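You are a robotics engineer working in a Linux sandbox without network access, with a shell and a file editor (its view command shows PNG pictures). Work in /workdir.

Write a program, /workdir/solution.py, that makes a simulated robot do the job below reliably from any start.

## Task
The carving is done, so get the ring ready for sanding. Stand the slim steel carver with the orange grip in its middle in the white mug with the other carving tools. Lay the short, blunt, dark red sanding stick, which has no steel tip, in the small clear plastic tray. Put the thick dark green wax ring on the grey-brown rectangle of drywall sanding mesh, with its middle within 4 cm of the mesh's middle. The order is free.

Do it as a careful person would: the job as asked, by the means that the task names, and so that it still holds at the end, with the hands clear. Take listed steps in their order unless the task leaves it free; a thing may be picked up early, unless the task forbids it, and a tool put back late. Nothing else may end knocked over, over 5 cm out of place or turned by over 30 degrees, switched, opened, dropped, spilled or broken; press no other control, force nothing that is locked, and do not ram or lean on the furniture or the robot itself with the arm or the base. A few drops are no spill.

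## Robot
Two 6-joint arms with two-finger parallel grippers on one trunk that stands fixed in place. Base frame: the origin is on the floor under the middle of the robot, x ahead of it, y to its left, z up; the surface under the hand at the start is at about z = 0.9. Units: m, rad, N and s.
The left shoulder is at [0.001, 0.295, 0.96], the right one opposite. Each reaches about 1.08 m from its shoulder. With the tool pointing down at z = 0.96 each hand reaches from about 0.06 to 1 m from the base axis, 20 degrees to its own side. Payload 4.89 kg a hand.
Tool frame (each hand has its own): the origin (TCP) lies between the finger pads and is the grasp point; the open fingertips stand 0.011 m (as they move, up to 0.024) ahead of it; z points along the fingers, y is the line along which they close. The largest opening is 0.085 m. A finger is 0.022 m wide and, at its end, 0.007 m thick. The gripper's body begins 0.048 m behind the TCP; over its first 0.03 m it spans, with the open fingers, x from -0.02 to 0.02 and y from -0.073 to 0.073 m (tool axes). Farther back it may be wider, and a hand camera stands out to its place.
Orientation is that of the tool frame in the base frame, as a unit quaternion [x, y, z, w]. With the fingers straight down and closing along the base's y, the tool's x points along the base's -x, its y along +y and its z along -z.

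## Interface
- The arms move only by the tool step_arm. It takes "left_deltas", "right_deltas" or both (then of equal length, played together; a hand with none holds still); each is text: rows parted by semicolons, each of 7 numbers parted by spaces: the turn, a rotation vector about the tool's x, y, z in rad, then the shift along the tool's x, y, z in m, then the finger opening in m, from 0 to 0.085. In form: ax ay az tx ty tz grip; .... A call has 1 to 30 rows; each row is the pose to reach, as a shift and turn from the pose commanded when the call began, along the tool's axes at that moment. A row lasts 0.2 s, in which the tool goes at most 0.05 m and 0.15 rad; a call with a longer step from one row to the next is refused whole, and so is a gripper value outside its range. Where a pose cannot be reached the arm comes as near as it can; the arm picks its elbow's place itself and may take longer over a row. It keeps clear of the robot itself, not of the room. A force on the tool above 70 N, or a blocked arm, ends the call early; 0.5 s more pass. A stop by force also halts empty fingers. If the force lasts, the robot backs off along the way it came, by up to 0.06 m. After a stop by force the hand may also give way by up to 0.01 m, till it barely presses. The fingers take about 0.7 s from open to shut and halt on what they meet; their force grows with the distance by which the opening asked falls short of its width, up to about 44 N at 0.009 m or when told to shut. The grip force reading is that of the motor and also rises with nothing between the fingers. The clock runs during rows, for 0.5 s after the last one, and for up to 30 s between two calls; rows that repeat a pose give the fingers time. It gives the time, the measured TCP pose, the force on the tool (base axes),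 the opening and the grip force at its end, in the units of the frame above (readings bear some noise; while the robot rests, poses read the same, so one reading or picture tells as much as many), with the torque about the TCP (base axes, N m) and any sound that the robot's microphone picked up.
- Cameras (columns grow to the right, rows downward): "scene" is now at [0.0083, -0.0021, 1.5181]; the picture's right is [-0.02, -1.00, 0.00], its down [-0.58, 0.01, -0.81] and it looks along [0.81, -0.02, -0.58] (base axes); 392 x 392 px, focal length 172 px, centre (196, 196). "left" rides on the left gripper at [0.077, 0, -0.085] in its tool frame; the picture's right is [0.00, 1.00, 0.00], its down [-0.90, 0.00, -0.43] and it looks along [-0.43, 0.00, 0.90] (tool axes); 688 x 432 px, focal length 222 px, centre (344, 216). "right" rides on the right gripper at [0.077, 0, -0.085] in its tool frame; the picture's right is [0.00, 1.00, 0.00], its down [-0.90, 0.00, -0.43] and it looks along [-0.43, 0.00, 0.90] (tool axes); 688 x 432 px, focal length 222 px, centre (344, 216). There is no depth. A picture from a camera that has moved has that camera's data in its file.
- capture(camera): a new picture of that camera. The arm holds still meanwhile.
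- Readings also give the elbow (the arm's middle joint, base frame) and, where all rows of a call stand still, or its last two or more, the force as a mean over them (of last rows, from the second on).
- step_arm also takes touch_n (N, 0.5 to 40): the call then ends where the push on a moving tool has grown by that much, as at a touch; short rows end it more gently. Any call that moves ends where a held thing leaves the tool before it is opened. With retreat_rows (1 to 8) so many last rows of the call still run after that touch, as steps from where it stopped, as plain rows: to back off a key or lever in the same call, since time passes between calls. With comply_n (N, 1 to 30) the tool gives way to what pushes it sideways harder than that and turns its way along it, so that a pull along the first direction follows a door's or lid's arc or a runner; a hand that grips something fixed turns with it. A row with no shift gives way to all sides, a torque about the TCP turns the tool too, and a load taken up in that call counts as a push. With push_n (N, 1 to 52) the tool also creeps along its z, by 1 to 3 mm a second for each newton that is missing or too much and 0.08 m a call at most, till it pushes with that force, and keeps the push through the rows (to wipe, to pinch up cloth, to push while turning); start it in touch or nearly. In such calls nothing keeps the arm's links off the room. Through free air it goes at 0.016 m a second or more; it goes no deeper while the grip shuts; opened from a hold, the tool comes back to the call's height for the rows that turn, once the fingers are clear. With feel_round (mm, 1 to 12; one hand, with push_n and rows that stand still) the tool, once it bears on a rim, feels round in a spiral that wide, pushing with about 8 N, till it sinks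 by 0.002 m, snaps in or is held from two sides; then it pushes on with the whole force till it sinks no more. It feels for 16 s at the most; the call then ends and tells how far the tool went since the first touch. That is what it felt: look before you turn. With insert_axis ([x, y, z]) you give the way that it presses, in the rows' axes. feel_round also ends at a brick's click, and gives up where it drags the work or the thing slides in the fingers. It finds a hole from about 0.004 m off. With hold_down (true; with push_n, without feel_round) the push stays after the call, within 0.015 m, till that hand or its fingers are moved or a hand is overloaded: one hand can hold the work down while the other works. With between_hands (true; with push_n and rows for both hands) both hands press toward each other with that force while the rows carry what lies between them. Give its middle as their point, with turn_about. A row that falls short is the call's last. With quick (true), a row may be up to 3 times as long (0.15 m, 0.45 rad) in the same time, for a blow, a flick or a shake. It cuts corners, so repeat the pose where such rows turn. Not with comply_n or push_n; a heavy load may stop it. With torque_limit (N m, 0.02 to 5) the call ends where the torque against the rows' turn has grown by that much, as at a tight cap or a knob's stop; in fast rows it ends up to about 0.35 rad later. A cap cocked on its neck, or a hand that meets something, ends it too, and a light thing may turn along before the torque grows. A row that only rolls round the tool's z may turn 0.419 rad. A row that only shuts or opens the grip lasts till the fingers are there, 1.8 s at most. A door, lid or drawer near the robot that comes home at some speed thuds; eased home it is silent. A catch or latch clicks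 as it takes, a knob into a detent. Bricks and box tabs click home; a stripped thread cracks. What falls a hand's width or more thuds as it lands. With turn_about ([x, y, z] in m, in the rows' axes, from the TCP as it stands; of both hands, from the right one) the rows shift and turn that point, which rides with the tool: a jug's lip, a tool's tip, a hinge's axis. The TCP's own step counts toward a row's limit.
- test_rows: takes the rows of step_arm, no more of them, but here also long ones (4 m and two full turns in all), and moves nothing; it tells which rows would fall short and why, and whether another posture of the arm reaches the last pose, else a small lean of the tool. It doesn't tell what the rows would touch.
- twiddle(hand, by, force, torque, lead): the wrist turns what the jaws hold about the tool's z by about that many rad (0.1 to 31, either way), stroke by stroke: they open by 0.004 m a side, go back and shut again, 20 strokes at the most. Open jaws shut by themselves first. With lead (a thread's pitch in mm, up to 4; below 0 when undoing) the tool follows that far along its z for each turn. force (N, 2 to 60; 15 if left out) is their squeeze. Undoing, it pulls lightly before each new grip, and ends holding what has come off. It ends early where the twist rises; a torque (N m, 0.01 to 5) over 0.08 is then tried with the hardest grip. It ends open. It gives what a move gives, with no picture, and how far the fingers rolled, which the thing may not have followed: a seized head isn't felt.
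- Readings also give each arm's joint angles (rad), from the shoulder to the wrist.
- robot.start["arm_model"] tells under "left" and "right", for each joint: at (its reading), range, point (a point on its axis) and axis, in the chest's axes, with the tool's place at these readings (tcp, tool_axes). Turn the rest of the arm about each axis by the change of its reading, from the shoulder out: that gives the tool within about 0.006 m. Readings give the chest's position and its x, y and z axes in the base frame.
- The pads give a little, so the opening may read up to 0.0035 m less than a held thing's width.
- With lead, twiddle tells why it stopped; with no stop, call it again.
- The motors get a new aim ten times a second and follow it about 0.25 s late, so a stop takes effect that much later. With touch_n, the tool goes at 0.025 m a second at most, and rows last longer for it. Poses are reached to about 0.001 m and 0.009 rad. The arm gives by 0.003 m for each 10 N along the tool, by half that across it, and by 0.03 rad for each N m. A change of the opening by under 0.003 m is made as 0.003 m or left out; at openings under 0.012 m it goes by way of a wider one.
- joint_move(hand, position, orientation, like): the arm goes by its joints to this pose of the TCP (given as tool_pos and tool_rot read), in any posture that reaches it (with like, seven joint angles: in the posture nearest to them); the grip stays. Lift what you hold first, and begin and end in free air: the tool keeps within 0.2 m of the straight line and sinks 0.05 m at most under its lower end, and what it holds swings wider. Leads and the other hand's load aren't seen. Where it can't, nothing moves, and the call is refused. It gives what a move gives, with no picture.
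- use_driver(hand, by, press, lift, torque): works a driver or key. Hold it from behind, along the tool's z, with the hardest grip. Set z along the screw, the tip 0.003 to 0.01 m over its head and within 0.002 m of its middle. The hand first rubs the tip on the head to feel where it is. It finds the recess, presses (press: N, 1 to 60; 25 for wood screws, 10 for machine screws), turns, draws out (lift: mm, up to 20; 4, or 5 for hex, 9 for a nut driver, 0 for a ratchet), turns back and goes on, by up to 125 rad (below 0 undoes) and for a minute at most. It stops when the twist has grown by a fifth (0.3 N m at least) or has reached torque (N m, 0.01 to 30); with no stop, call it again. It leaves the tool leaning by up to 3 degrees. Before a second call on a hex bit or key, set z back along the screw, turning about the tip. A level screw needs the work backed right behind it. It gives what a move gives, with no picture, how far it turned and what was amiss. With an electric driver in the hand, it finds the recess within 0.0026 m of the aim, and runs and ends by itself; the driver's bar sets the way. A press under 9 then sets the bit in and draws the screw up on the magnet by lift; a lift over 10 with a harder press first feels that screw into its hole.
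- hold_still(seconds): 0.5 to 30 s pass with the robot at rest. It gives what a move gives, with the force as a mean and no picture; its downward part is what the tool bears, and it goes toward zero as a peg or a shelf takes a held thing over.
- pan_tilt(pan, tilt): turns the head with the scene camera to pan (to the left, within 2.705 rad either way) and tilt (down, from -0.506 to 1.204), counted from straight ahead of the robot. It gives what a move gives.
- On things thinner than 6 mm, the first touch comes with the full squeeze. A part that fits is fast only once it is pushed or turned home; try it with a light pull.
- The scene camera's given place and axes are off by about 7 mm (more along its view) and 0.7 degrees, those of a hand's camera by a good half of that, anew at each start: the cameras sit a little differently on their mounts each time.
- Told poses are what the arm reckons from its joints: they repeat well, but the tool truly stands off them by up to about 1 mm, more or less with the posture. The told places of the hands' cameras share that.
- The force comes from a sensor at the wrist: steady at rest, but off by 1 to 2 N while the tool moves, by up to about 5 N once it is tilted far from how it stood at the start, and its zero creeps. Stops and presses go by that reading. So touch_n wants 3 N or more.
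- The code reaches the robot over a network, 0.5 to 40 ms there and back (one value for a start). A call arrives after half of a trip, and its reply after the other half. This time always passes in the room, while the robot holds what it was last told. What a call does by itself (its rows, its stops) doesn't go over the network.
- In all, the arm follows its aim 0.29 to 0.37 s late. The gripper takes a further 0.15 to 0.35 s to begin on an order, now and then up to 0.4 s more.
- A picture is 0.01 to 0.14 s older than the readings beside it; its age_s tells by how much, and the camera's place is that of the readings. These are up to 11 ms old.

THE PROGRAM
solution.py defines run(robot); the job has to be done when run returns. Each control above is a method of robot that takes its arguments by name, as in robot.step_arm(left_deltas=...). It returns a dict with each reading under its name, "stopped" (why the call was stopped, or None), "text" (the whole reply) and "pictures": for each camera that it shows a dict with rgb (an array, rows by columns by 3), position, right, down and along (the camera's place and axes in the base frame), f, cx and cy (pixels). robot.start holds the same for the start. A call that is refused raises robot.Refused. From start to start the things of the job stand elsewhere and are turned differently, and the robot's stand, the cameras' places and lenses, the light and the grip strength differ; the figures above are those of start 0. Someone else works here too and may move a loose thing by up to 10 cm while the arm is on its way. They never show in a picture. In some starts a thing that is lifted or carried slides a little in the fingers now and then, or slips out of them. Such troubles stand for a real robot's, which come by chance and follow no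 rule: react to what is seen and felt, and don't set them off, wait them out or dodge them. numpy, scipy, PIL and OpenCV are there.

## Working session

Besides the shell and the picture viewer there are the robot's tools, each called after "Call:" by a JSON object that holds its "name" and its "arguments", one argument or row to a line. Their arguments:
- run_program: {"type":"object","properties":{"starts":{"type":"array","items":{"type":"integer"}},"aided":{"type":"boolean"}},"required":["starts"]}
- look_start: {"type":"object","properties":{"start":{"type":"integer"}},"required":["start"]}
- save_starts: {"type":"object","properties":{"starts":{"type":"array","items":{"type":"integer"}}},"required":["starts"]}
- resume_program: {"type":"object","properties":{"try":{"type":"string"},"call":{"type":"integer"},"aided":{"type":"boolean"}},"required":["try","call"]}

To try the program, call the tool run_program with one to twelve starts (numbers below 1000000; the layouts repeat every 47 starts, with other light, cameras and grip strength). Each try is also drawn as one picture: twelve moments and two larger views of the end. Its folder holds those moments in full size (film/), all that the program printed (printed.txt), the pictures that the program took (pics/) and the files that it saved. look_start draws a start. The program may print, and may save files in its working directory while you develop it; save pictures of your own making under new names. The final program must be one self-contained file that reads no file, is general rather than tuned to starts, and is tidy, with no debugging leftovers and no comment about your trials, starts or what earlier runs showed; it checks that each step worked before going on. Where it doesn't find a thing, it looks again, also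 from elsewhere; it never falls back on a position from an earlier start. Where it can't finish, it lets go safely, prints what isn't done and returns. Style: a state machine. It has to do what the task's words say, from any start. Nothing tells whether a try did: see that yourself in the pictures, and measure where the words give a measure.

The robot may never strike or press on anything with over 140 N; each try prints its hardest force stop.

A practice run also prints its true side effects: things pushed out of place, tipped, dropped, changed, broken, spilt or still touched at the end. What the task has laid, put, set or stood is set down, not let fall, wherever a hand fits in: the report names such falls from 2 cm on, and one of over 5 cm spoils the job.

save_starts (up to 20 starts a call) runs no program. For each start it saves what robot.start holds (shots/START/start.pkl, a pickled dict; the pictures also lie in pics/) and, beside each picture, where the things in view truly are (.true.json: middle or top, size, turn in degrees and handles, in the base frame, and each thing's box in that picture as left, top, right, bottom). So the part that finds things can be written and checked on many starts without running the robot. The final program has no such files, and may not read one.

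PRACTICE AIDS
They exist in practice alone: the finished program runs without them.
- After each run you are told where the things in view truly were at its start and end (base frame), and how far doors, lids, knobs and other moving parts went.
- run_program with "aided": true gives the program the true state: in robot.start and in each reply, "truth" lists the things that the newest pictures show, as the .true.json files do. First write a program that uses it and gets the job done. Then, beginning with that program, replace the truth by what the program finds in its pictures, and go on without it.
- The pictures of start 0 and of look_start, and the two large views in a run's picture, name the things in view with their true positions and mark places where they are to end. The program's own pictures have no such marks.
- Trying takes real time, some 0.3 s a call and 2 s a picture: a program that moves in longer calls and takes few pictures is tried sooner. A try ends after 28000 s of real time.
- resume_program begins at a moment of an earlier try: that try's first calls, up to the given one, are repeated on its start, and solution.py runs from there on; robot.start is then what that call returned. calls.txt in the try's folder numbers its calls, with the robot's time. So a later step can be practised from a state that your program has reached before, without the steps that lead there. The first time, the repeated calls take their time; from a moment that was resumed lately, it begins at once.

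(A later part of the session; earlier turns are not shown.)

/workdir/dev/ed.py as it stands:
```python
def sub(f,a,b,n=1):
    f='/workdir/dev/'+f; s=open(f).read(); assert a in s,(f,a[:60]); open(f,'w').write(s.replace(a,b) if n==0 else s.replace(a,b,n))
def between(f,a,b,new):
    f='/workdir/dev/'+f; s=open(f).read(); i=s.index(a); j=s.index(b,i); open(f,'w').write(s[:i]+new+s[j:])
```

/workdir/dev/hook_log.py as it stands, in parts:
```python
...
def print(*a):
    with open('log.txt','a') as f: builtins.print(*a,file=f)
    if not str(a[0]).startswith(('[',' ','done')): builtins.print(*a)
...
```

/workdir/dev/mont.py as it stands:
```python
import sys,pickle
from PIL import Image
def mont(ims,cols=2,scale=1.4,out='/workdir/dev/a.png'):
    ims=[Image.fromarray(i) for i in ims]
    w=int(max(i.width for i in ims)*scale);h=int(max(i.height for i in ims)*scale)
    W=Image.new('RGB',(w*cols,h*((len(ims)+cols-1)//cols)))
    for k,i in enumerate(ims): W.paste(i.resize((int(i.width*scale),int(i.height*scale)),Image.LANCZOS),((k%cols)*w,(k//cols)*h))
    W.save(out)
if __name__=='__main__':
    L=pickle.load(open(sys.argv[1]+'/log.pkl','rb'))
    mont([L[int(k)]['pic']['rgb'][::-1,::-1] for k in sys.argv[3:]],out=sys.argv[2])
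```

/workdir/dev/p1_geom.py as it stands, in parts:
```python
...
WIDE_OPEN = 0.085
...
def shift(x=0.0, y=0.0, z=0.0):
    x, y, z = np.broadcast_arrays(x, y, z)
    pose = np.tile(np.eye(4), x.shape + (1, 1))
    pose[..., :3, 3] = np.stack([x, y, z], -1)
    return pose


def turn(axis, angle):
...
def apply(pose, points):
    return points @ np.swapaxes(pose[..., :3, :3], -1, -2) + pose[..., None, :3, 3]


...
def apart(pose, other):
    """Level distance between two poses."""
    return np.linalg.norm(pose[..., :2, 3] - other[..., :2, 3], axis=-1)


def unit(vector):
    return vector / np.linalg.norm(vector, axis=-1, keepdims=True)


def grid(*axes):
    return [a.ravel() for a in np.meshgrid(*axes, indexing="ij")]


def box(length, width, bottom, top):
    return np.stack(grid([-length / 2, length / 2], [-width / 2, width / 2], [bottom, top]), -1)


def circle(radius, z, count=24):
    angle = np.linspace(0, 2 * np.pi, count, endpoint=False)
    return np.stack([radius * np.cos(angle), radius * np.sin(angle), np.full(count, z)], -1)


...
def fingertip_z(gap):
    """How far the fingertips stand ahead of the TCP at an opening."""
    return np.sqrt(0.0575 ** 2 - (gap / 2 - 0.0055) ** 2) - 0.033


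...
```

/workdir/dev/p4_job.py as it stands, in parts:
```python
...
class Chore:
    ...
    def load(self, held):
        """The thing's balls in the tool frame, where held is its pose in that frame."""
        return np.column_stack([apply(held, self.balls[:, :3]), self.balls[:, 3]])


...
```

View /workdir/dev/a.png

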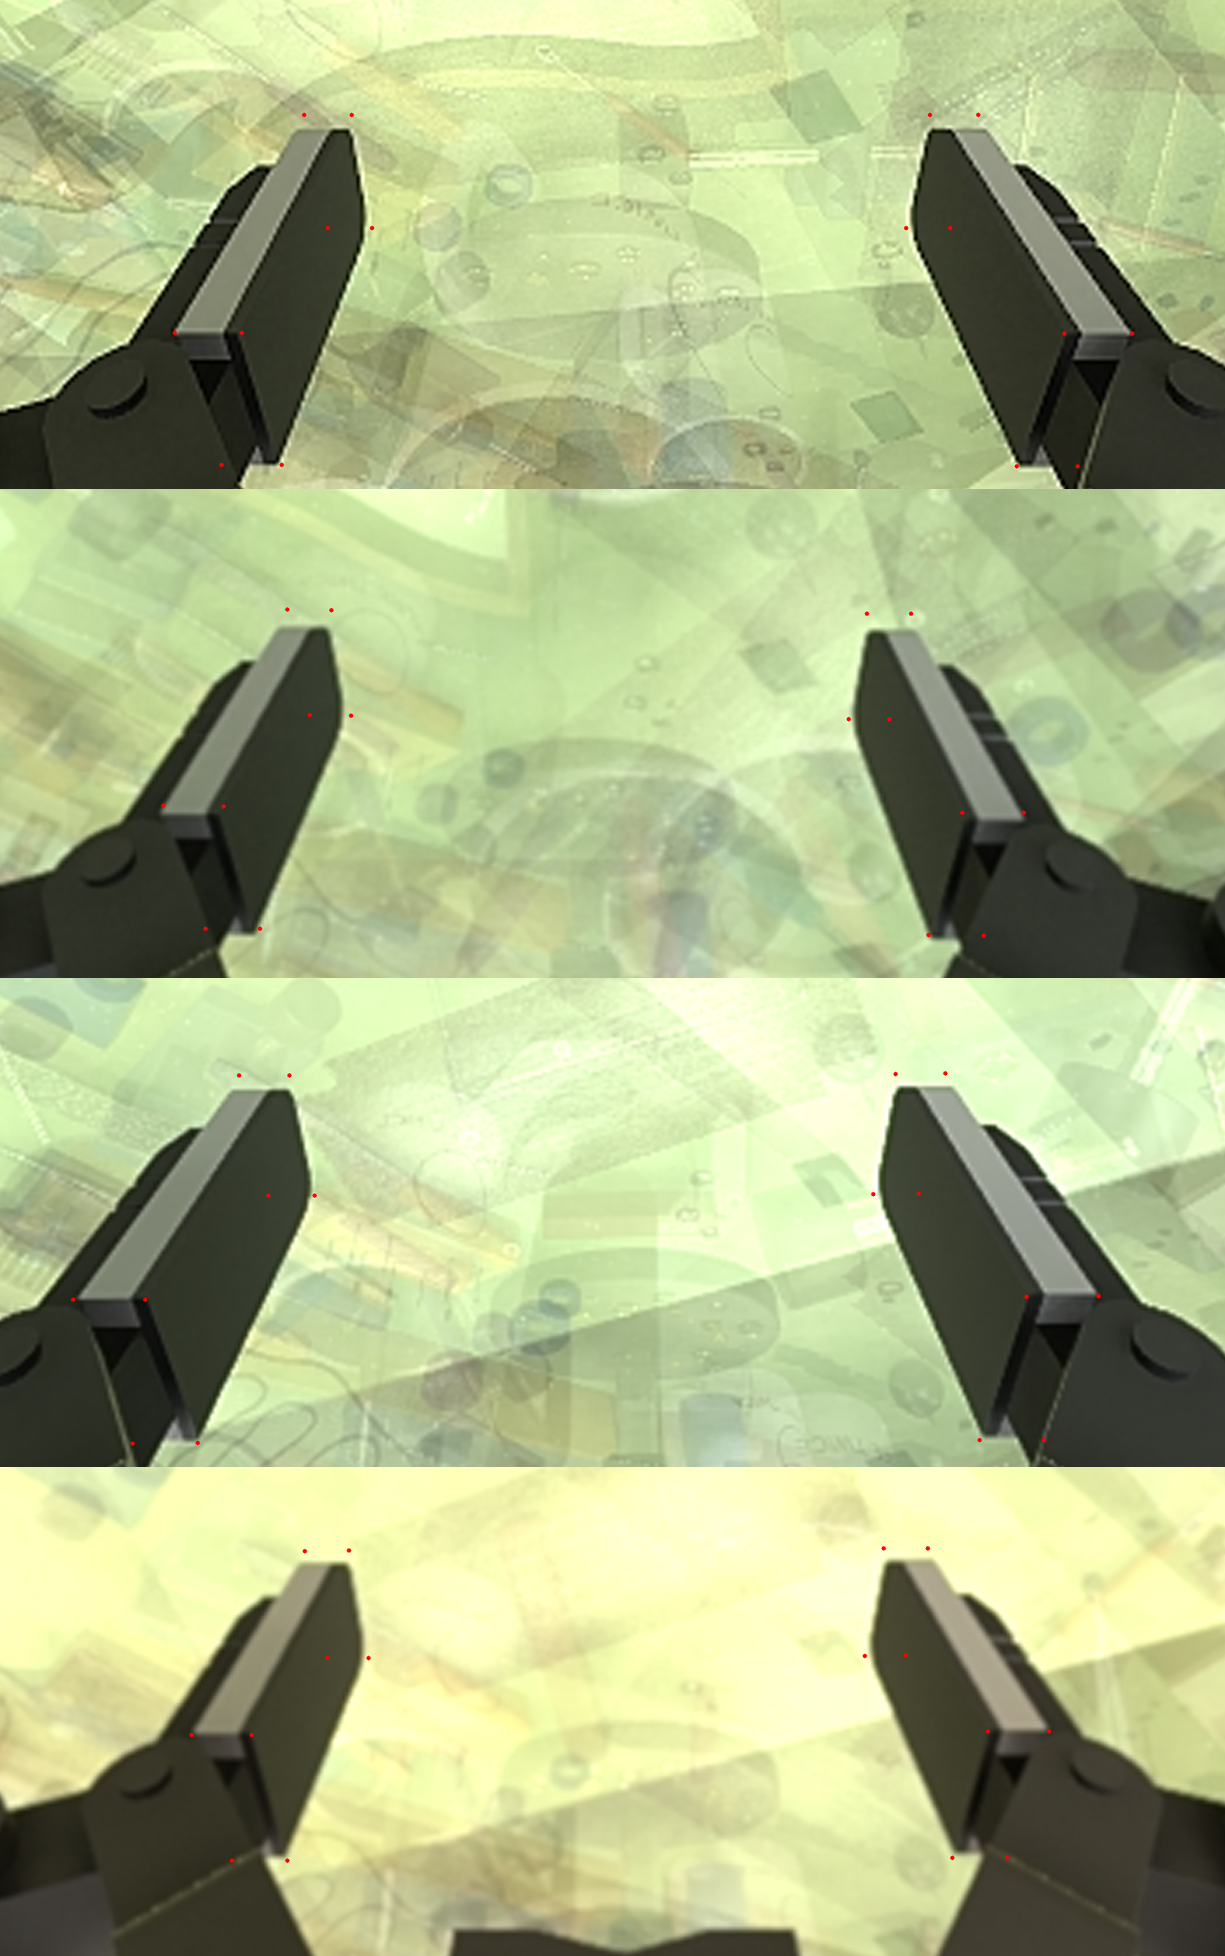

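```bash
cd /workdir; cat > dev/data.py <<'EOF'
import pickle,glob,sys,os,numpy as np
sys.path.insert(0,'/workdir/dev')
exec(open('/workdir/dev/p1_geom.py').read())
from mont import mont
np.set_printoptions(precision=2,suppress=True,linewidth=200)
def campose(p):
    T=shift(*p['position']); T[:3,:3]=np.stack([p['right'],p['down'],p['along']],1); return T
def truths(tr):
    K={}
    for t in tr or []:
        n=t['name']
        if n=='wax ring blank':
            if t['yaw']==-135 and t['centre'][1]<-0.3: continue
            K['ring']=shift(*t['centre'][:2],t['foot_top_z'][0])
        elif n=='sanding stick' and t['centre'][2]>.85: K['sanding stick']=shift(*t['centre'][:2],t['centre'][2]-.008)@turn('z',np.radians(t['yaw']+90))
        elif n=='spoon carver': K['carver']=shift(*t['centre'][:2],t['centre'][2]-.0035)@turn('z',np.radians(t['yaw']))
        elif n=='clear box' and 'top' in t: K['tray']=shift(*t['top'][:2],.9)@turn('z',np.radians(t['yaw']))
        elif n=='mug': K['mug']=shift(*t['top'][:2],.9)
        elif n=='drywall sanding screen': K['mesh']=shift(*t['centre'][:2],.9)@turn('z',np.radians(47))
        elif n=='needle tool': K['needle']=shift(*t['centre'])@turn('z',np.radians(t['yaw']))
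        elif 'centre' in t and 'yaw' in t: K['x:'+n]=shift(*t['centre'])@turn('z',np.radians(t['yaw']))
    return K
def runs(pat='runs/00[678]_start*'):
    for r in sorted(glob.glob('/workdir/'+pat)):
        if os.path.exists(r+'/log.pkl'): yield r.split('/')[-1],pickle.load(open(r+'/log.pkl','rb'))
def ba(r,h):
    x=pickle.load(open(f'/workdir/runs/{r}/ba.pkl','rb')).get(h,np.zeros(6))
    E=shift(*x[:3]);E[:3,:3]=Rotation.from_rotvec(x[3:]).as_matrix(); return E
def proj(C,P):
    q=apply(np.linalg.inv(C),P); return 222*q[...,:2]/np.maximum(q[...,2:],1e-3)+[343.5,215.5]
def crop(im,uv,r,size=200):
    return cv2.resize(cv2.getRectSubPix(im,(2*r,2*r),tuple(map(float,uv))),(size,size),interpolation=cv2.INTER_CUBIC)
EOF
cat > dev/t2.py <<'EOF'
from data import *
ims=[]
for r,L in list(runs())[1::2]:
    for k in (2,3,4,5,9,10):
        e=L[k]; T=truths(L[5]['truth'])['tray']; uv=proj(campose(e['pic'])@ba(r,'right'),apply(T,box(.09,.06,0,.02)))
        ims.append(crop(e['pic']['rgb'],uv.mean(0),int(np.ptp(uv,axis=0).max()*.6),220))
mont(ims,6,1,'dev/a.png')
EOF
python3 dev/t2.py
```

```text
(no output)
```

View /workdir/dev/a.png

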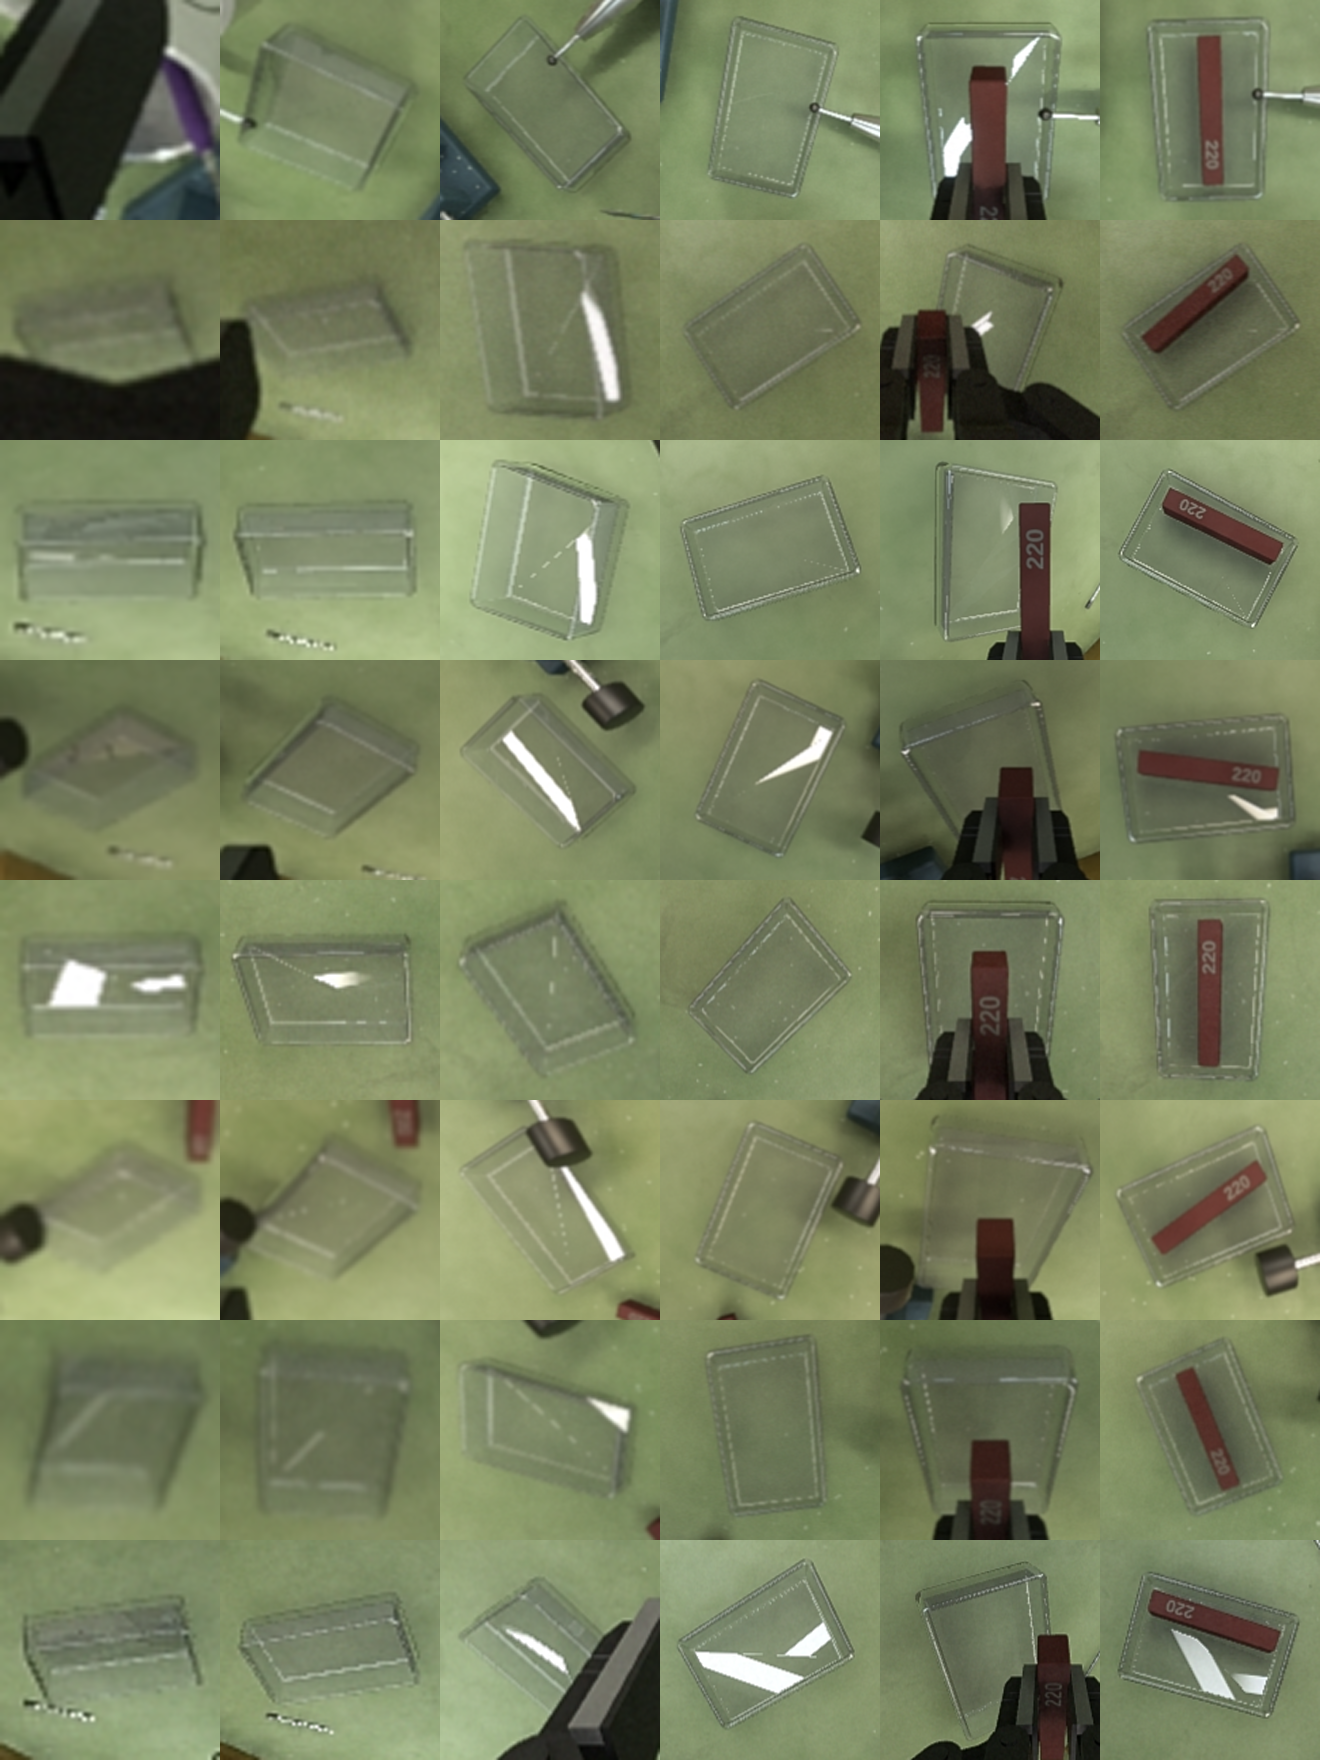

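```bash
cd /workdir; cat > dev/t3.py <<'EOF'
from data import *
from collections import defaultdict
def tones(rgb):
    l=np.log(cv2.GaussianBlur(rgb.astype('f4'),(0,0),.7)+4)
    t=np.stack([l[...,0]-l[...,1],l[...,2]-l[...,1],l[...,1]],-1)
    g=(t[...,0]+t[...,1]<-.3)&(t[...,0]<.03)&(t[...,1]<t[...,0])&(t[...,2]>4.3)
    b=np.median(t[g],0) if g.sum()>500 else None
    return t,b,g.mean()
if __name__=='__main__':
  S=defaultdict(list)
  line=lambda l,z,y=0:np.linspace([-l,y,z],[l,y,z],9)
  pts={'sanding stick':line(.02,.012),'carver':line(.02,.004),'tray':line(.02,.01),'mesh':line(.08,0,.04),'meshmid':line(.05,0),'mug':circle(.038,.096),'mugside':line(0,.03),'ring':circle(.0105,.011),'cloth':circle(.019,0),'needle':line(.02,0)-[.01,0,0],'x:pin drill':line(.01,0),'x:flat wax file':line(.01,0)-[.06,0,0]}
  names=set()
  for r,L in runs():
    B=[]
    for k,e in enumerate(L):
        t,b,fr=tones(e['pic']['rgb']); S['frac'].append([fr]*3)
        if b is None: print(r,k,'nobench'); continue
        S['bench'].append(b); B.append((e['cam'],b))
        K=truths(e['truth']); names|=set(K)
        E=ba(r,e['cam'])
        if np.linalg.norm(E[:3,3])>.015 or np.trace(E)<3.9997 or not E[0,3]: continue
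        C=campose(e['pic'])@E
        for n,P in pts.items():
            T=K.get({'meshmid':'mesh','mugside':'mug','cloth':'ring'}.get(n,n))
            if T is None: continue
            uv=proj(C,apply(T,P))
            if uv.min()<2 or uv[:,0].max()>685 or uv[:,1].max()>235 or np.linalg.norm(C[:3,3]-T[:3,3])>.33: continue
            if n=='mugside' and apart(C,T)<.18: continue
            if n=='carver' and T[2,3]>.91: n='carver up'
            u=np.round(uv).astype(int); S[n].append(np.median(t[u[:,1],u[:,0]],0)-b)
    print(r,*[(np.mean([b for c,b in B if c==h],0),np.std([b for c,b in B if c==h],0)) for h in ('right','left')])
  for n,v in S.items():
    print(f'{n:16s}',len(v),*[f'{c}{q}' for c,q in zip('rbl',np.percentile(v,[0,5,50,95,100],axis=0).T)])
  print(names)
EOF
python3 dev/t3.py | sed 's/array//g'
```

```text
006_start0 (([-0.11, -0.36,  5.01], dtype=float32), ([0.01, 0.01, 0.07], dtype=float32)) (([-0.08, -0.4 ,  4.83], dtype=float32), ([0.01, 0.01, 0.11], dtype=float32))
007_start12 (([-0.13, -0.34,  5.03], dtype=float32), ([0.01, 0.01, 0.07], dtype=float32)) (([-0.09, -0.35,  4.98], dtype=float32), ([0.01, 0.01, 0.11], dtype=float32))
007_start14 (([-0.1 , -0.34,  5.08], dtype=float32), ([0.01, 0.01, 0.08], dtype=float32)) (([-0.09, -0.37,  4.98], dtype=float32), ([0., 0., 0.], dtype=float32))
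007_start23 (([-0.07, -0.39,  4.89], dtype=float32), ([0.01, 0.01, 0.07], dtype=float32)) (([-0.12, -0.37,  4.9 ], dtype=float32), ([0.01, 0.01, 0.11], dtype=float32))
007_start24 (([-0.09, -0.35,  4.96], dtype=float32), ([0.01, 0.01, 0.08], dtype=float32)) (([-0.05, -0.38,  5.08], dtype=float32), ([0.01, 0.01, 0.09], dtype=float32))
007_start28 (([-0.12, -0.3 ,  5.1 ], dtype=float32), ([0.01, 0.01, 0.07], dtype=float32)) (([-0.1 , -0.38,  4.68], dtype=float32), ([0.01, 0.01, 0.06], dtype=float32))
007_start3 (([-0.14, -0.31,  4.94], dtype=float32), ([0.01, 0.01, 0.08], dtype=float32)) (([-0.11, -0.35,  4.97], dtype=float32), ([0.01, 0.01, 0.1 ], dtype=float32))
007_start34 (([-0.09, -0.32,  4.91], dtype=float32), ([0.01, 0.01, 0.06], dtype=float32)) (([-0.16, -0.33,  4.93], dtype=float32), ([0.02, 0.02, 0.22], dtype=float32))
007_start9 (([-0.06, -0.37,  4.95], dtype=float32), ([0.01, 0.01, 0.08], dtype=float32)) (([-0.1 , -0.37,  4.93], dtype=float32), ([0.  , 0.02, 0.13], dtype=float32))
008_start1 (([-0.09, -0.35,  5.09], dtype=float32), ([0.  , 0.01, 0.07], dtype=float32)) (([-0.11, -0.37,  4.94], dtype=float32), ([0.01, 0.01, 0.19], dtype=float32))
008_start14 (([-0.1 , -0.34,  5.07], dtype=float32), ([0.  , 0.01, 0.07], dtype=float32)) (([-0.09, -0.38,  4.88], dtype=float32), ([0.01, 0.02, 0.21], dtype=float32))
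008_start19 (([-0.05, -0.38,  5.07], dtype=float32), ([0.01, 0.02, 0.08], dtype=float32)) (([-0.1 , -0.36,  5.12], dtype=float32), ([0.01, 0.01, 0.04], dtype=float32))
008_start28 (([-0.12, -0.31,  5.11], dtype=float32), ([0.01, 0.01, 0.09], dtype=float32)) (([-0.11, -0.36,  4.77], dtype=float32), ([0.  , 0.02, 0.06], dtype=float32))
008_start35 (([-0.11, -0.37,  4.91], dtype=float32), ([0.01, 0.01, 0.11], dtype=float32)) (([-0.13, -0.35,  4.87], dtype=float32), ([0.01, 0.01, 0.13], dtype=float32))
008_start39 (([-0.12, -0.3 ,  5.03], dtype=float32), ([0.01, 0.01, 0.06], dtype=float32)) (([-0.09, -0.33,  5.  ], dtype=float32), ([0.  , 0.03, 0.04], dtype=float32))
008_start43 (([-0.1 , -0.33,  4.98], dtype=float32), ([0.01, 0.02, 0.08], dtype=float32)) (([-0.09, -0.38,  5.04], dtype=float32), ([0.01, 0.02, 0.21], dtype=float32))
008_start5 (([-0.1 , -0.34,  5.14], dtype=float32), ([0.01, 0.02, 0.08], dtype=float32)) (([-0.13, -0.37,  5.01], dtype=float32), ([0.01, 0.01, 0.18], dtype=float32))
frac             416 r[0.04 0.11 0.42 0.67 0.73] b[0.04 0.11 0.42 0.67 0.73] l[0.04 0.11 0.42 0.67 0.73]
bench            416 r[-0.19 -0.14 -0.1  -0.05 -0.04] b[-0.42 -0.4  -0.35 -0.3  -0.28] l[4.55 4.69 5.   5.19 5.31]
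carver           24 r[0.53 0.53 0.59 0.62 0.63] b[-0.06 -0.05 -0.02  0.01  0.03] l[-0.41 -0.29 -0.21 -0.09 -0.07]
mesh             29 r[0.1  0.1  0.12 0.14 0.14] b[0.04 0.07 0.1  0.13 0.13] l[-0.73 -0.68 -0.51 -0.32 -0.31]
meshmid          40 r[0.06 0.07 0.08 0.09 0.1 ] b[0.14 0.15 0.18 0.2  0.22] l[-0.19 -0.14  0.01  0.12  0.13]
sanding stick    57 r[0.58 0.6  0.63 0.67 0.67] b[0.2  0.21 0.24 0.28 0.28] l[-1.23 -1.17 -0.99 -0.88 -0.82]
mug              46 r[0.08 0.09 0.1  0.12 0.12] b[0.25 0.27 0.28 0.3  0.31] l[-0.09  0.04  0.17  0.26  0.31]
tray             51 r[-0.01 -0.    0.04  0.64  0.67] b[0.02 0.04 0.09 0.24 0.32] l[-1.36 -1.31 -0.16 -0.01  0.32]
x:pin drill      29 r[0.58 0.62 0.83 1.02 1.05] b[0.09 0.12 0.21 0.27 0.3 ] l[-0.98 -0.91 -0.58 -0.23 -0.12]
x:flat wax file  11 r[0.31 0.31 0.33 0.37 0.37] b[-0.2  -0.2  -0.12 -0.07 -0.07] l[-0.2  -0.18 -0.02  0.11  0.19]
carver up        30 r[0.04 0.07 0.62 0.7  0.72] b[-0.27 -0.1   0.03  0.27  0.29] l[-1.3  -1.24 -1.03  0.18  0.3 ]
ring             79 r[-0.74 -0.64 -0.46 -0.14  0.04] b[-0.14 -0.11 -0.01  0.3   0.32] l[-2.52 -2.21 -1.87 -0.5   0.29]
cloth            76 r[-0.17 -0.17 -0.08  0.09  0.11] b[-0.01  0.08  0.29  0.33  0.33] l[-0.75 -0.68 -0.23  0.33  0.58]
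needle           48 r[0.16 0.26 0.43 0.49 0.52] b[-0.15 -0.1   0.02  0.26  0.34] l[-1.33 -1.11 -0.75  0.3   0.51]
mugside          23 r[-0.01  0.02  0.07  0.09  0.1 ] b[0.03 0.11 0.23 0.26 0.27] l[-0.38 -0.29  0.11  0.23  0.28]
{'x:ball bur', 'x:ring casting', 'needle', 'x:bench scale', 'carver', 'x:brass ring', 'x:bench brush', 'x:bur block', 'x:wax pen', 'sanding stick', 'x:cone bur', 'x:wax carver', 'x:steel bench block', 'mesh', 'x:micromotor', 'x:wax pen rest', 'x:dividers', 'x:nylon burnishing stick', 'x:cylinder bur', 'tray', 'x:wax tablet', 'x:tweezers', 'x:wax chip', 'x:parts tray', 'x:ring size stick', 'mug', 'x:sanding stick', 'x:flat wax file', 'x:ball handled burnisher', 'x:handpiece rest', 'x:pin drill', 'x:micromotor handpiece', 'x:round file', 'x:polish tin', 'x:wooden file handle', 'x:round bench block', 'x:vice', 'ring', 'x:tool mug'}
```

```bash
cd /workdir; cat > dev/t4.py <<'EOF'
from t3 import *
R=dict(runs()); ims=[]
for r,k in (('007_start23',3),('007_start12',5),('008_start28',4),('008_start39',10)):
    e=R[r][k]; t,b,_=tones(e['pic']['rgb']); t=cv2.GaussianBlur(t-b,(0,0),.8)
    for c,g in ((0,900),(1,500)): ims.append(np.repeat(np.clip(100+g*t[...,c:c+1],0,255).astype('u1'),3,-1))
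mont(ims,2,1,'dev/a.png')
EOF
python3 dev/t4.py
```

```text
(no output)
```

View /workdir/dev/a.png

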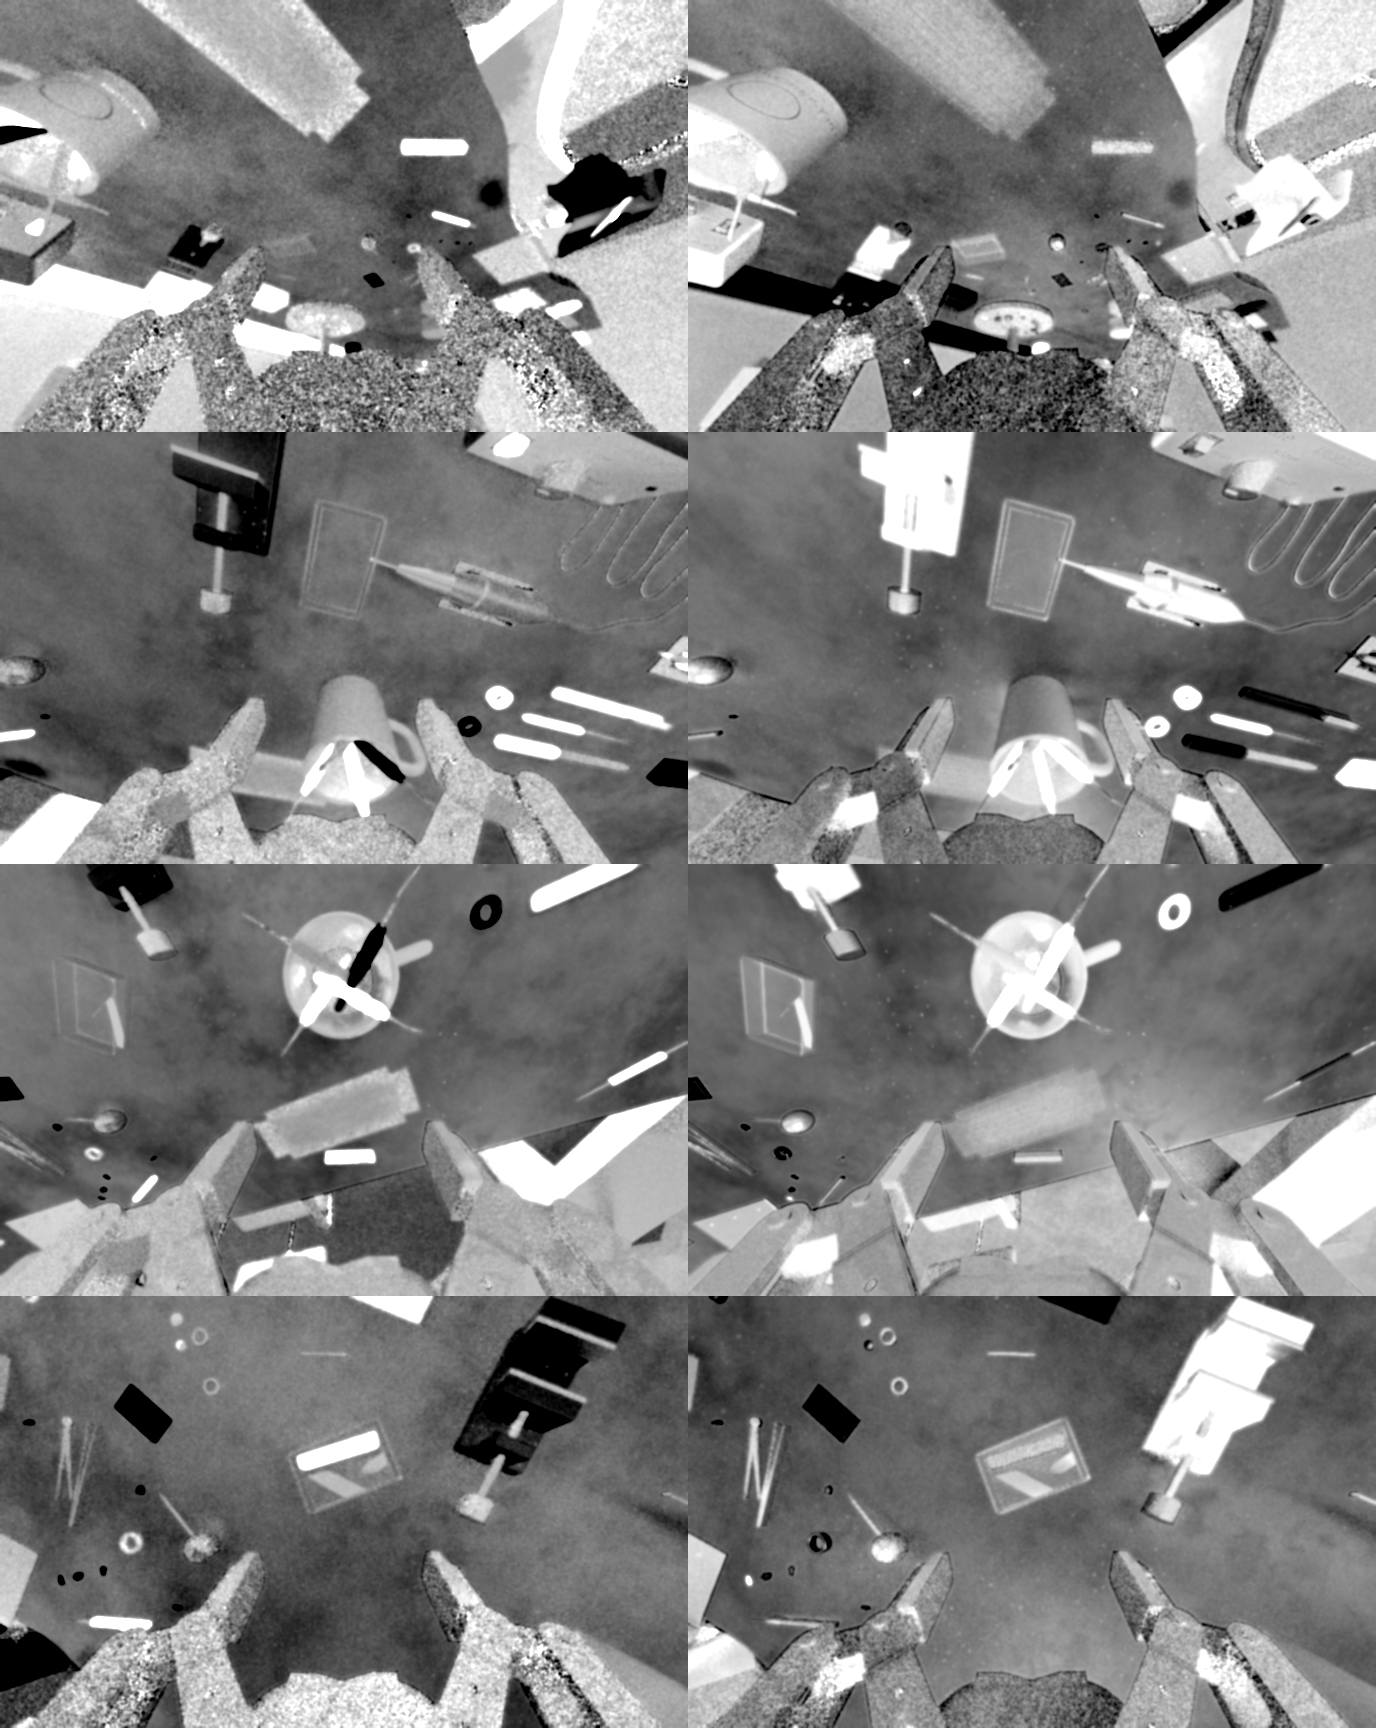

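```bash
cd /workdir; cp dev/p2_vision.py dev/p2_stub.py; cat > dev/p2_vision.py <<'EOF'

# ------------------------------------------------------------------------------------ pictures

LENS = shift(0.077, 0, -0.085) @ turn("y", -0.4445) @ turn("z", np.pi / 2)     # in the tool frame


def blur(layer, sigma):
    return cv2.GaussianBlur(layer, (0, 0), sigma)


def ramp(value, zero, one):
    return np.clip((value - zero) / (one - zero), 0, 1)


def lookup(layer, pixels):
    """A picture layer's values at these pixels; zero outside the picture."""
    return ndimage.map_coordinates(layer, [pixels[..., 1], pixels[..., 0]], np.float32, order=1)


def astride(pixels, onward, reach):
    """The pixels just inside and just outside an outline that runs anticlockwise."""
    inward = reach * unit(onward - pixels + 1e-9)[..., ::-1] * [1, -1]
    return pixels + inward, pixels - inward


def climb(score, pose, steps, halvings=4):
    """Raise a pose's score by ever smaller shifts along, and turns about, its own axes."""
    steps = np.array(steps, float)
    for _ in range(40):
        x, y, z, a, b, c = grid(*[[0, -step, step] if step else [0] for step in steps])
        poses = pose @ shift(x, y, z) @ turn("x", a) @ turn("y", b) @ turn("z", c)
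        best = score(poses).argmax()
        pose = poses[best]
        if best == 0:
            steps, halvings = steps / 2, halvings - 1
        if halvings < 0:
            break
    return pose


class Camera:
    """A hand camera. How it sits on its mount is measured from where it sees the open fingers."""

    PAD = np.array([[-0.011, 0, -0.03], [-0.011, 0, -0.005], [-0.007, 0, 0], [0.007, 0, 0],
                    [0.01, 0.001, -0.0012], [0.01, 0.006, -0.0012],
                    [0.011, 0.0075, -0.004], [0.011, 0.0075, -0.008]])    # edges, two points each

    def __init__(self, data):
        self.focal, self.centre = data["f"], np.array([data["cx"], data["cy"]]) - 0.5
        self.mount = np.eye(4)
        self.frames = []

    def pixels(self, points):
        """Where points given in the camera's own frame are seen."""
        return self.focal * points[..., :2] / np.maximum(points[..., 2:], 1e-3) + self.centre

    def calibrate(self, rgb):
        """Add a picture taken with the fingers wide open, and fit their edges in the mean."""
        self.frames.append(rgb[..., 1])
        mean = blur(np.mean(self.frames, 0, np.float32), 0.7)
        pad = self.PAD + [0, WIDE_OPEN / 2, fingertip_z(WIDE_OPEN)]
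        ends = np.vstack([pad[::-1], pad * [1, -1, 1]])
        edges = np.linspace(ends[0::2], ends[1::2], 7)

        def score(tools, reach):
            inside, outside = astride(*(self.pixels(apply(tools, points.reshape(-1, 3)))
                                        for points in (edges[:-1], edges[1:])), reach)
            return np.tanh((lookup(mean, outside) - lookup(mean, inside)) / 40).sum(-1)

        tools = shift(*grid(*[np.arange(-0.016, 0.017, 0.002)] * 3)) @ np.linalg.inv(LENS)
        tool = climb(lambda t: score(t, 1), tools[score(tools, 3).argmax()],
                     [0.001, 0.001, 0.001, 0, 0, 0.005])
        self.mount = np.linalg.inv(tool @ LENS)
EOF
cat > dev/t5.py <<'EOF'
from data import *
exec(open('/workdir/dev/p2_vision.py').read())
import time
D=[]
P=np.array([[0,0,.02],[0,0,.075],[-.01,0,.12],[.05,.1,.2]])
for r,L in runs():
    for h in ('right','left'):
        ps=[e['pic'] for e in L if e['cam']==h and e['gap']>.084]
        c=Camera(ps[0]); ms=[]
        t=time.time()
        for p in ps: c.calibrate(p['rgb']); ms.append(c.mount)
        E=ba(r,h)
        err=lambda M,E:1000*(apply(LENS@M@np.linalg.inv(LENS@E),P)-P)
        if h=='right': D.append(err(ms[-1],E))
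        print(r,h,err(ms[-1],E)[1],'conv',np.array([np.linalg.norm(err(m,ms[-1])[1]) for m in ms[:6]]))
print(np.mean(D,0),np.std(D,0),(time.time()-t)/len(ps),sep='\n')
EOF
python3 dev/t5.py
```

```text
006_start0 right [0.52 0.37 0.55] conv [1.63 1.11 0.14 0.11 0.06 0.09]
006_start0 left [-0.11  0.18  1.49] conv [ 0.81 12.22  7.01  0.09  0.2   0.14]
007_start12 right [0.52 0.58 0.95] conv [0.36 0.21 0.23 0.07 0.23 0.  ]
007_start12 left [-0.56 -2.68  2.03] conv [21.49 23.74 23.6   0.  ]
007_start14 right [ 1.17  0.09 -0.41] conv [7.15 0.19 0.14 0.14 0.14 0.14]
007_start14 left [ 5.82  6.81 -6.24] conv [0.]
007_start23 right [ 2.09 -0.01  1.25] conv [4.26 0.27 0.11 0.11 0.11 0.06]
007_start23 left [ 0.21 -0.27  0.31] conv [0.29 0.52 0.51 0.46 0.91 0.15]
007_start24 right [ 0.55 -0.27 -0.95] conv [0.49 0.23 0.23 0.   0.06 0.  ]
007_start24 left [0.3  0.89 0.82] conv [3.71 0.1  0.02 0.34 0.49 0.61]
007_start28 right [ 0.39 -0.32  0.06] conv [0.38 0.29 0.23 0.14 0.   0.14]
007_start28 left [ 1.29  0.04 -0.21] conv [4.07 0.34 0.19 0.34 0.63 0.41]
007_start3 right [ 0.13 -0.05  0.09] conv [0.24 1.17 0.21 0.09 0.06 0.09]
007_start3 left [-0.06 -0.19  1.21] conv [7.24 7.51 7.37 0.28 0.23 0.37]
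007_start34 right [ 0.14 -0.01 -0.22] conv [0.41 0.34 0.27 0.27 0.09 0.09]
007_start34 left [ 5.09  5.45 -7.12] conv [2.05 0.14 0.08 0.  ]
007_start9 right [ 0.53 -0.24  0.37] conv [0.08 0.09 0.09 0.09 0.09 0.09]
007_start9 left [-2.67  1.55  0.11] conv [22.99 22.57 22.5   0.  ]
008_start1 right [ 0.61 -0.08 -0.33] conv [0.23 0.11 0.09 0.09 0.09 0.09]
008_start1 left [ 0.57 -0.14 -0.2 ] conv [ 7.24 14.52  8.4   0.  ]
008_start14 right [ 0.94  0.23 -0.31] conv [7.15 0.19 0.14 0.14 0.14 0.  ]
008_start14 left [ 12.15 -26.42   3.65] conv [8.09 7.79 8.3  0.  ]
008_start19 right [ 0.72 -0.15  0.21] conv [0.15 0.09 0.   0.   0.   0.09]
008_start19 left [-0.18 -0.02  1.78] conv [0.45 0.43 0.2  0.  ]
008_start28 right [ 0.38 -0.4   0.11] conv [0.39 0.23 0.23 0.21 0.23 0.23]
008_start28 left [1.19 0.63 0.01] conv [3.03 0.55 0.69 0.  ]
008_start35 right [0.5  0.18 0.28] conv [0.14 0.14 0.06 0.11 0.06 0.  ]
008_start35 left [0.12 0.78 0.76] conv [0.74 0.74 0.14 0.  ]
008_start39 right [ 0.34 -0.15  0.41] conv [0.67 0.31 0.2  0.14 0.09 0.09]
008_start39 left [ 4.22  2.22 -4.83] conv [16.69  7.49  7.66  0.  ]
008_start43 right [-0.18  0.18 -0.51] conv [0.14 0.   0.   0.   0.   0.  ]
008_start43 left [ 4.22  1.77 -5.41] conv [1.33 0.1  0.02 0.  ]
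008_start5 right [ 0.27  0.16 -0.31] conv [0.1  0.08 0.   0.09 0.09 0.09]
008_start5 left [-1.03  0.2   0.38] conv [0.81 0.35 0.31 0.  ]
[[ 0.55  0.04  0.07]
 [ 0.57  0.01  0.07]
 [ 0.58 -0.03  0.08]
 [ 0.51 -0.03  0.11]]
[[0.51 0.18 0.53]
 [0.49 0.25 0.53]
 [0.57 0.46 0.53]
 [1.11 0.63 0.79]]
0.050134360790252686
```

```bash
cd /workdir/dev; python3 - <<'EOF'
from ed import *
between('p2_vision.py','        self.frames = []','    def pixels','''        self.contrast = 0.0     # of the faintest finger edge at the last calibration
        self.backdrop = 0.0     # the most colour seen at each pixel; the fingers have none

''')
s=open('p2_vision.py').read(); i=s.index('    def calibrate')
open('p2_vision.py','w').write(s[:i]+'''    def calibrate(self, rgb):
        """Add a picture taken with the fingers wide open, and fit their edges anew."""
        colour = blur(rgb[..., 1].astype(np.float32) - rgb[..., 2], 0.8)
        self.backdrop = np.maximum(self.backdrop, colour)
        pad = self.PAD + [0, WIDE_OPEN / 2, fingertip_z(WIDE_OPEN)]
        ends = np.vstack([pad[::-1], pad * [1, -1, 1]])
        edges = np.linspace(ends[0::2], ends[1::2], 7)

        def contrasts(tools, reach):
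            inside, outside = astride(*(self.pixels(apply(tools, points.reshape(-1, 3)))
                                        for points in (edges[:-1], edges[1:])), reach)
            return np.tanh((lookup(self.backdrop, outside) - lookup(self.backdrop, inside)) / 30)

        tools = shift(*grid(*[np.arange(-0.016, 0.017, 0.002)] * 3)) @ np.linalg.inv(LENS)
        tool = climb(lambda t: contrasts(t, 1).sum(-1), tools[contrasts(tools, 3).sum(-1).argmax()],
                     [0.001, 0.001, 0.001, 0, 0, 0.005])
        self.mount = np.linalg.inv(tool @ LENS)
        self.contrast = contrasts(tool, 2).reshape(6, -1).mean(0).min()
''')
sub('t5.py',"ms.append(c.mount)","ms.append(c.mount); cs.append(c.contrast)")
sub('t5.py',"ms=[]","ms=[];cs=[]")
sub('t5.py',"ms[:6]]))","ms[:4]]),np.array(cs[:4]))")
EOF
python3 t5.py
```

```text
006_start0 right [0.46 0.25 0.36] conv [0.97 0.84 0.29 0.11] [0.3  0.24 0.65 0.71]
006_start0 left [-0.13  0.18  1.69] conv [14.93 14.95 13.99  0.2 ] [ 0.    0.02 -0.02  0.71]
007_start12 right [0.21 0.58 1.39] conv [0.8  0.63 0.35 0.27] [0.3  0.41 0.63 0.63]
007_start12 left [-0.56 -2.56  2.21] conv [6.68 0.57 0.46 0.  ] [-0.02  0.12  0.11  0.67]
007_start14 right [ 1.05  0.02 -0.28] conv [0.19 0.02 0.06 0.06] [0.2  0.68 0.7  0.71]
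007_start14 left [-2.86  1.86  3.42] conv [0.] [-0.]
007_start23 right [2.09 0.05 1.25] conv [0.42 0.06 0.14 0.14] [0.14 0.62 0.65 0.67]
007_start23 left [ 0.64 -0.02  0.37] conv [13.19  0.65  0.65  0.42] [0.   0.23 0.23 0.24]
007_start24 right [ 0.61 -0.21 -1.2 ] conv [0.15 0.14 0.2  0.06] [0.37 0.51 0.69 0.7 ]
007_start24 left [0.37 0.95 0.77] conv [1.72 0.31 0.31 0.44] [0.07 0.37 0.37 0.38]
007_start28 right [ 0.04 -0.2   0.31] conv [0.37 0.32 0.29 0.12] [0.4  0.57 0.75 0.72]
007_start28 left [ 1.3   0.16 -0.21] conv [1.47 0.2  0.2  0.28] [0.07 0.21 0.21 0.3 ]
007_start3 right [ 0.07 -0.11  0.26] conv [0.78 1.22 0.13 0.13] [-0.02  0.22  0.57  0.63]
007_start3 left [-0.24 -0.19  1.53] conv [5.2  1.09 1.09 0.  ] [-0.    0.07  0.07  0.68]
007_start34 right [ 0.01 -0.02  0.28] conv [0.79 0.29 0.19 0.21] [0.19 0.29 0.69 0.7 ]
007_start34 left [-0.38 -0.28  4.95] conv [2.1 1.3 1.3 0. ] [-0.03 -0.03 -0.03 -0.03]
007_start9 right [ 0.36 -0.24  0.61] conv [0.11 0.06 0.   0.  ] [0.27 0.53 0.69 0.69]
007_start9 left [-2.52  1.62  0.29] conv [12.15  0.64  0.64  0.  ] [-0.01  0.09  0.09  0.68]
008_start1 right [ 0.42 -0.14 -0.08] conv [0.44 0.23 0.15 0.15] [0.33 0.62 0.77 0.77]
008_start1 left [ 0.56 -0.2  -0.32] conv [1.18 0.55 0.37 0.  ] [-0.01  0.02  0.04  0.66]
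008_start14 right [ 0.75  0.23 -0.06] conv [0.18 0.25 0.23 0.02] [0.2  0.67 0.69 0.71]
008_start14 left [  7.82 -29.14   9.26] conv [1.1  6.06 5.73 0.  ] [-0.    0.01  0.01  0.21]
008_start19 right [ 0.53 -0.22  0.59] conv [0.41 0.21 0.23 0.06] [0.18 0.57 0.75 0.71]
008_start19 left [0.14 0.3  1.34] conv [0.08 0.37 0.37 0.  ] [-0.02  0.46  0.46  0.43]
008_start28 right [ 0.07 -0.27  0.17] conv [0.36 0.35 0.37 0.09] [0.39 0.6  0.76 0.74]
008_start28 left [0.68 0.71 0.2 ] conv [1.36 0.31 0.31 0.  ] [0.08 0.17 0.17 0.25]
008_start35 right [0.32 0.18 0.46] conv [0.14 0.19 0.14 0.14] [0.61 0.64 0.7  0.68]
008_start35 left [-0.    0.59  1.2 ] conv [5.49 5.89 5.94 0.  ] [-0.   -0.   -0.    0.12]
008_start39 right [ 0.23 -0.09  0.59] conv [0.31 0.   0.08 0.19] [0.21 0.59 0.6  0.58]
008_start39 left [ 0.24 -0.26  0.72] conv [0.89 0.16 0.19 0.  ] [-0.01  0.05  0.05  0.05]
008_start43 right [-0.43  0.11 -0.19] conv [0.2  0.23 0.23 0.21] [0.43 0.53 0.63 0.69]
008_start43 left [-0.22 -1.16  0.82] conv [6.41 0.54 0.54 0.  ] [ 0.04 -0.    0.01  0.02]
008_start5 right [0.02 0.23 0.02] conv [0.42 0.2  0.18 0.09] [0.57 0.72 0.76 0.75]
008_start5 left [-1.14  0.14  0.63] conv [6.76 6.9  7.02 0.  ] [-0.1   0.03  0.03  0.27]
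[[ 0.38  0.04  0.26]
 [ 0.4   0.01  0.26]
 [ 0.41 -0.04  0.27]
 [ 0.27  0.02  0.3 ]]
[[0.54 0.17 0.57]
 [0.54 0.22 0.57]
 [0.62 0.44 0.56]
 [1.26 0.55 0.8 ]]
0.04132610559463501
```

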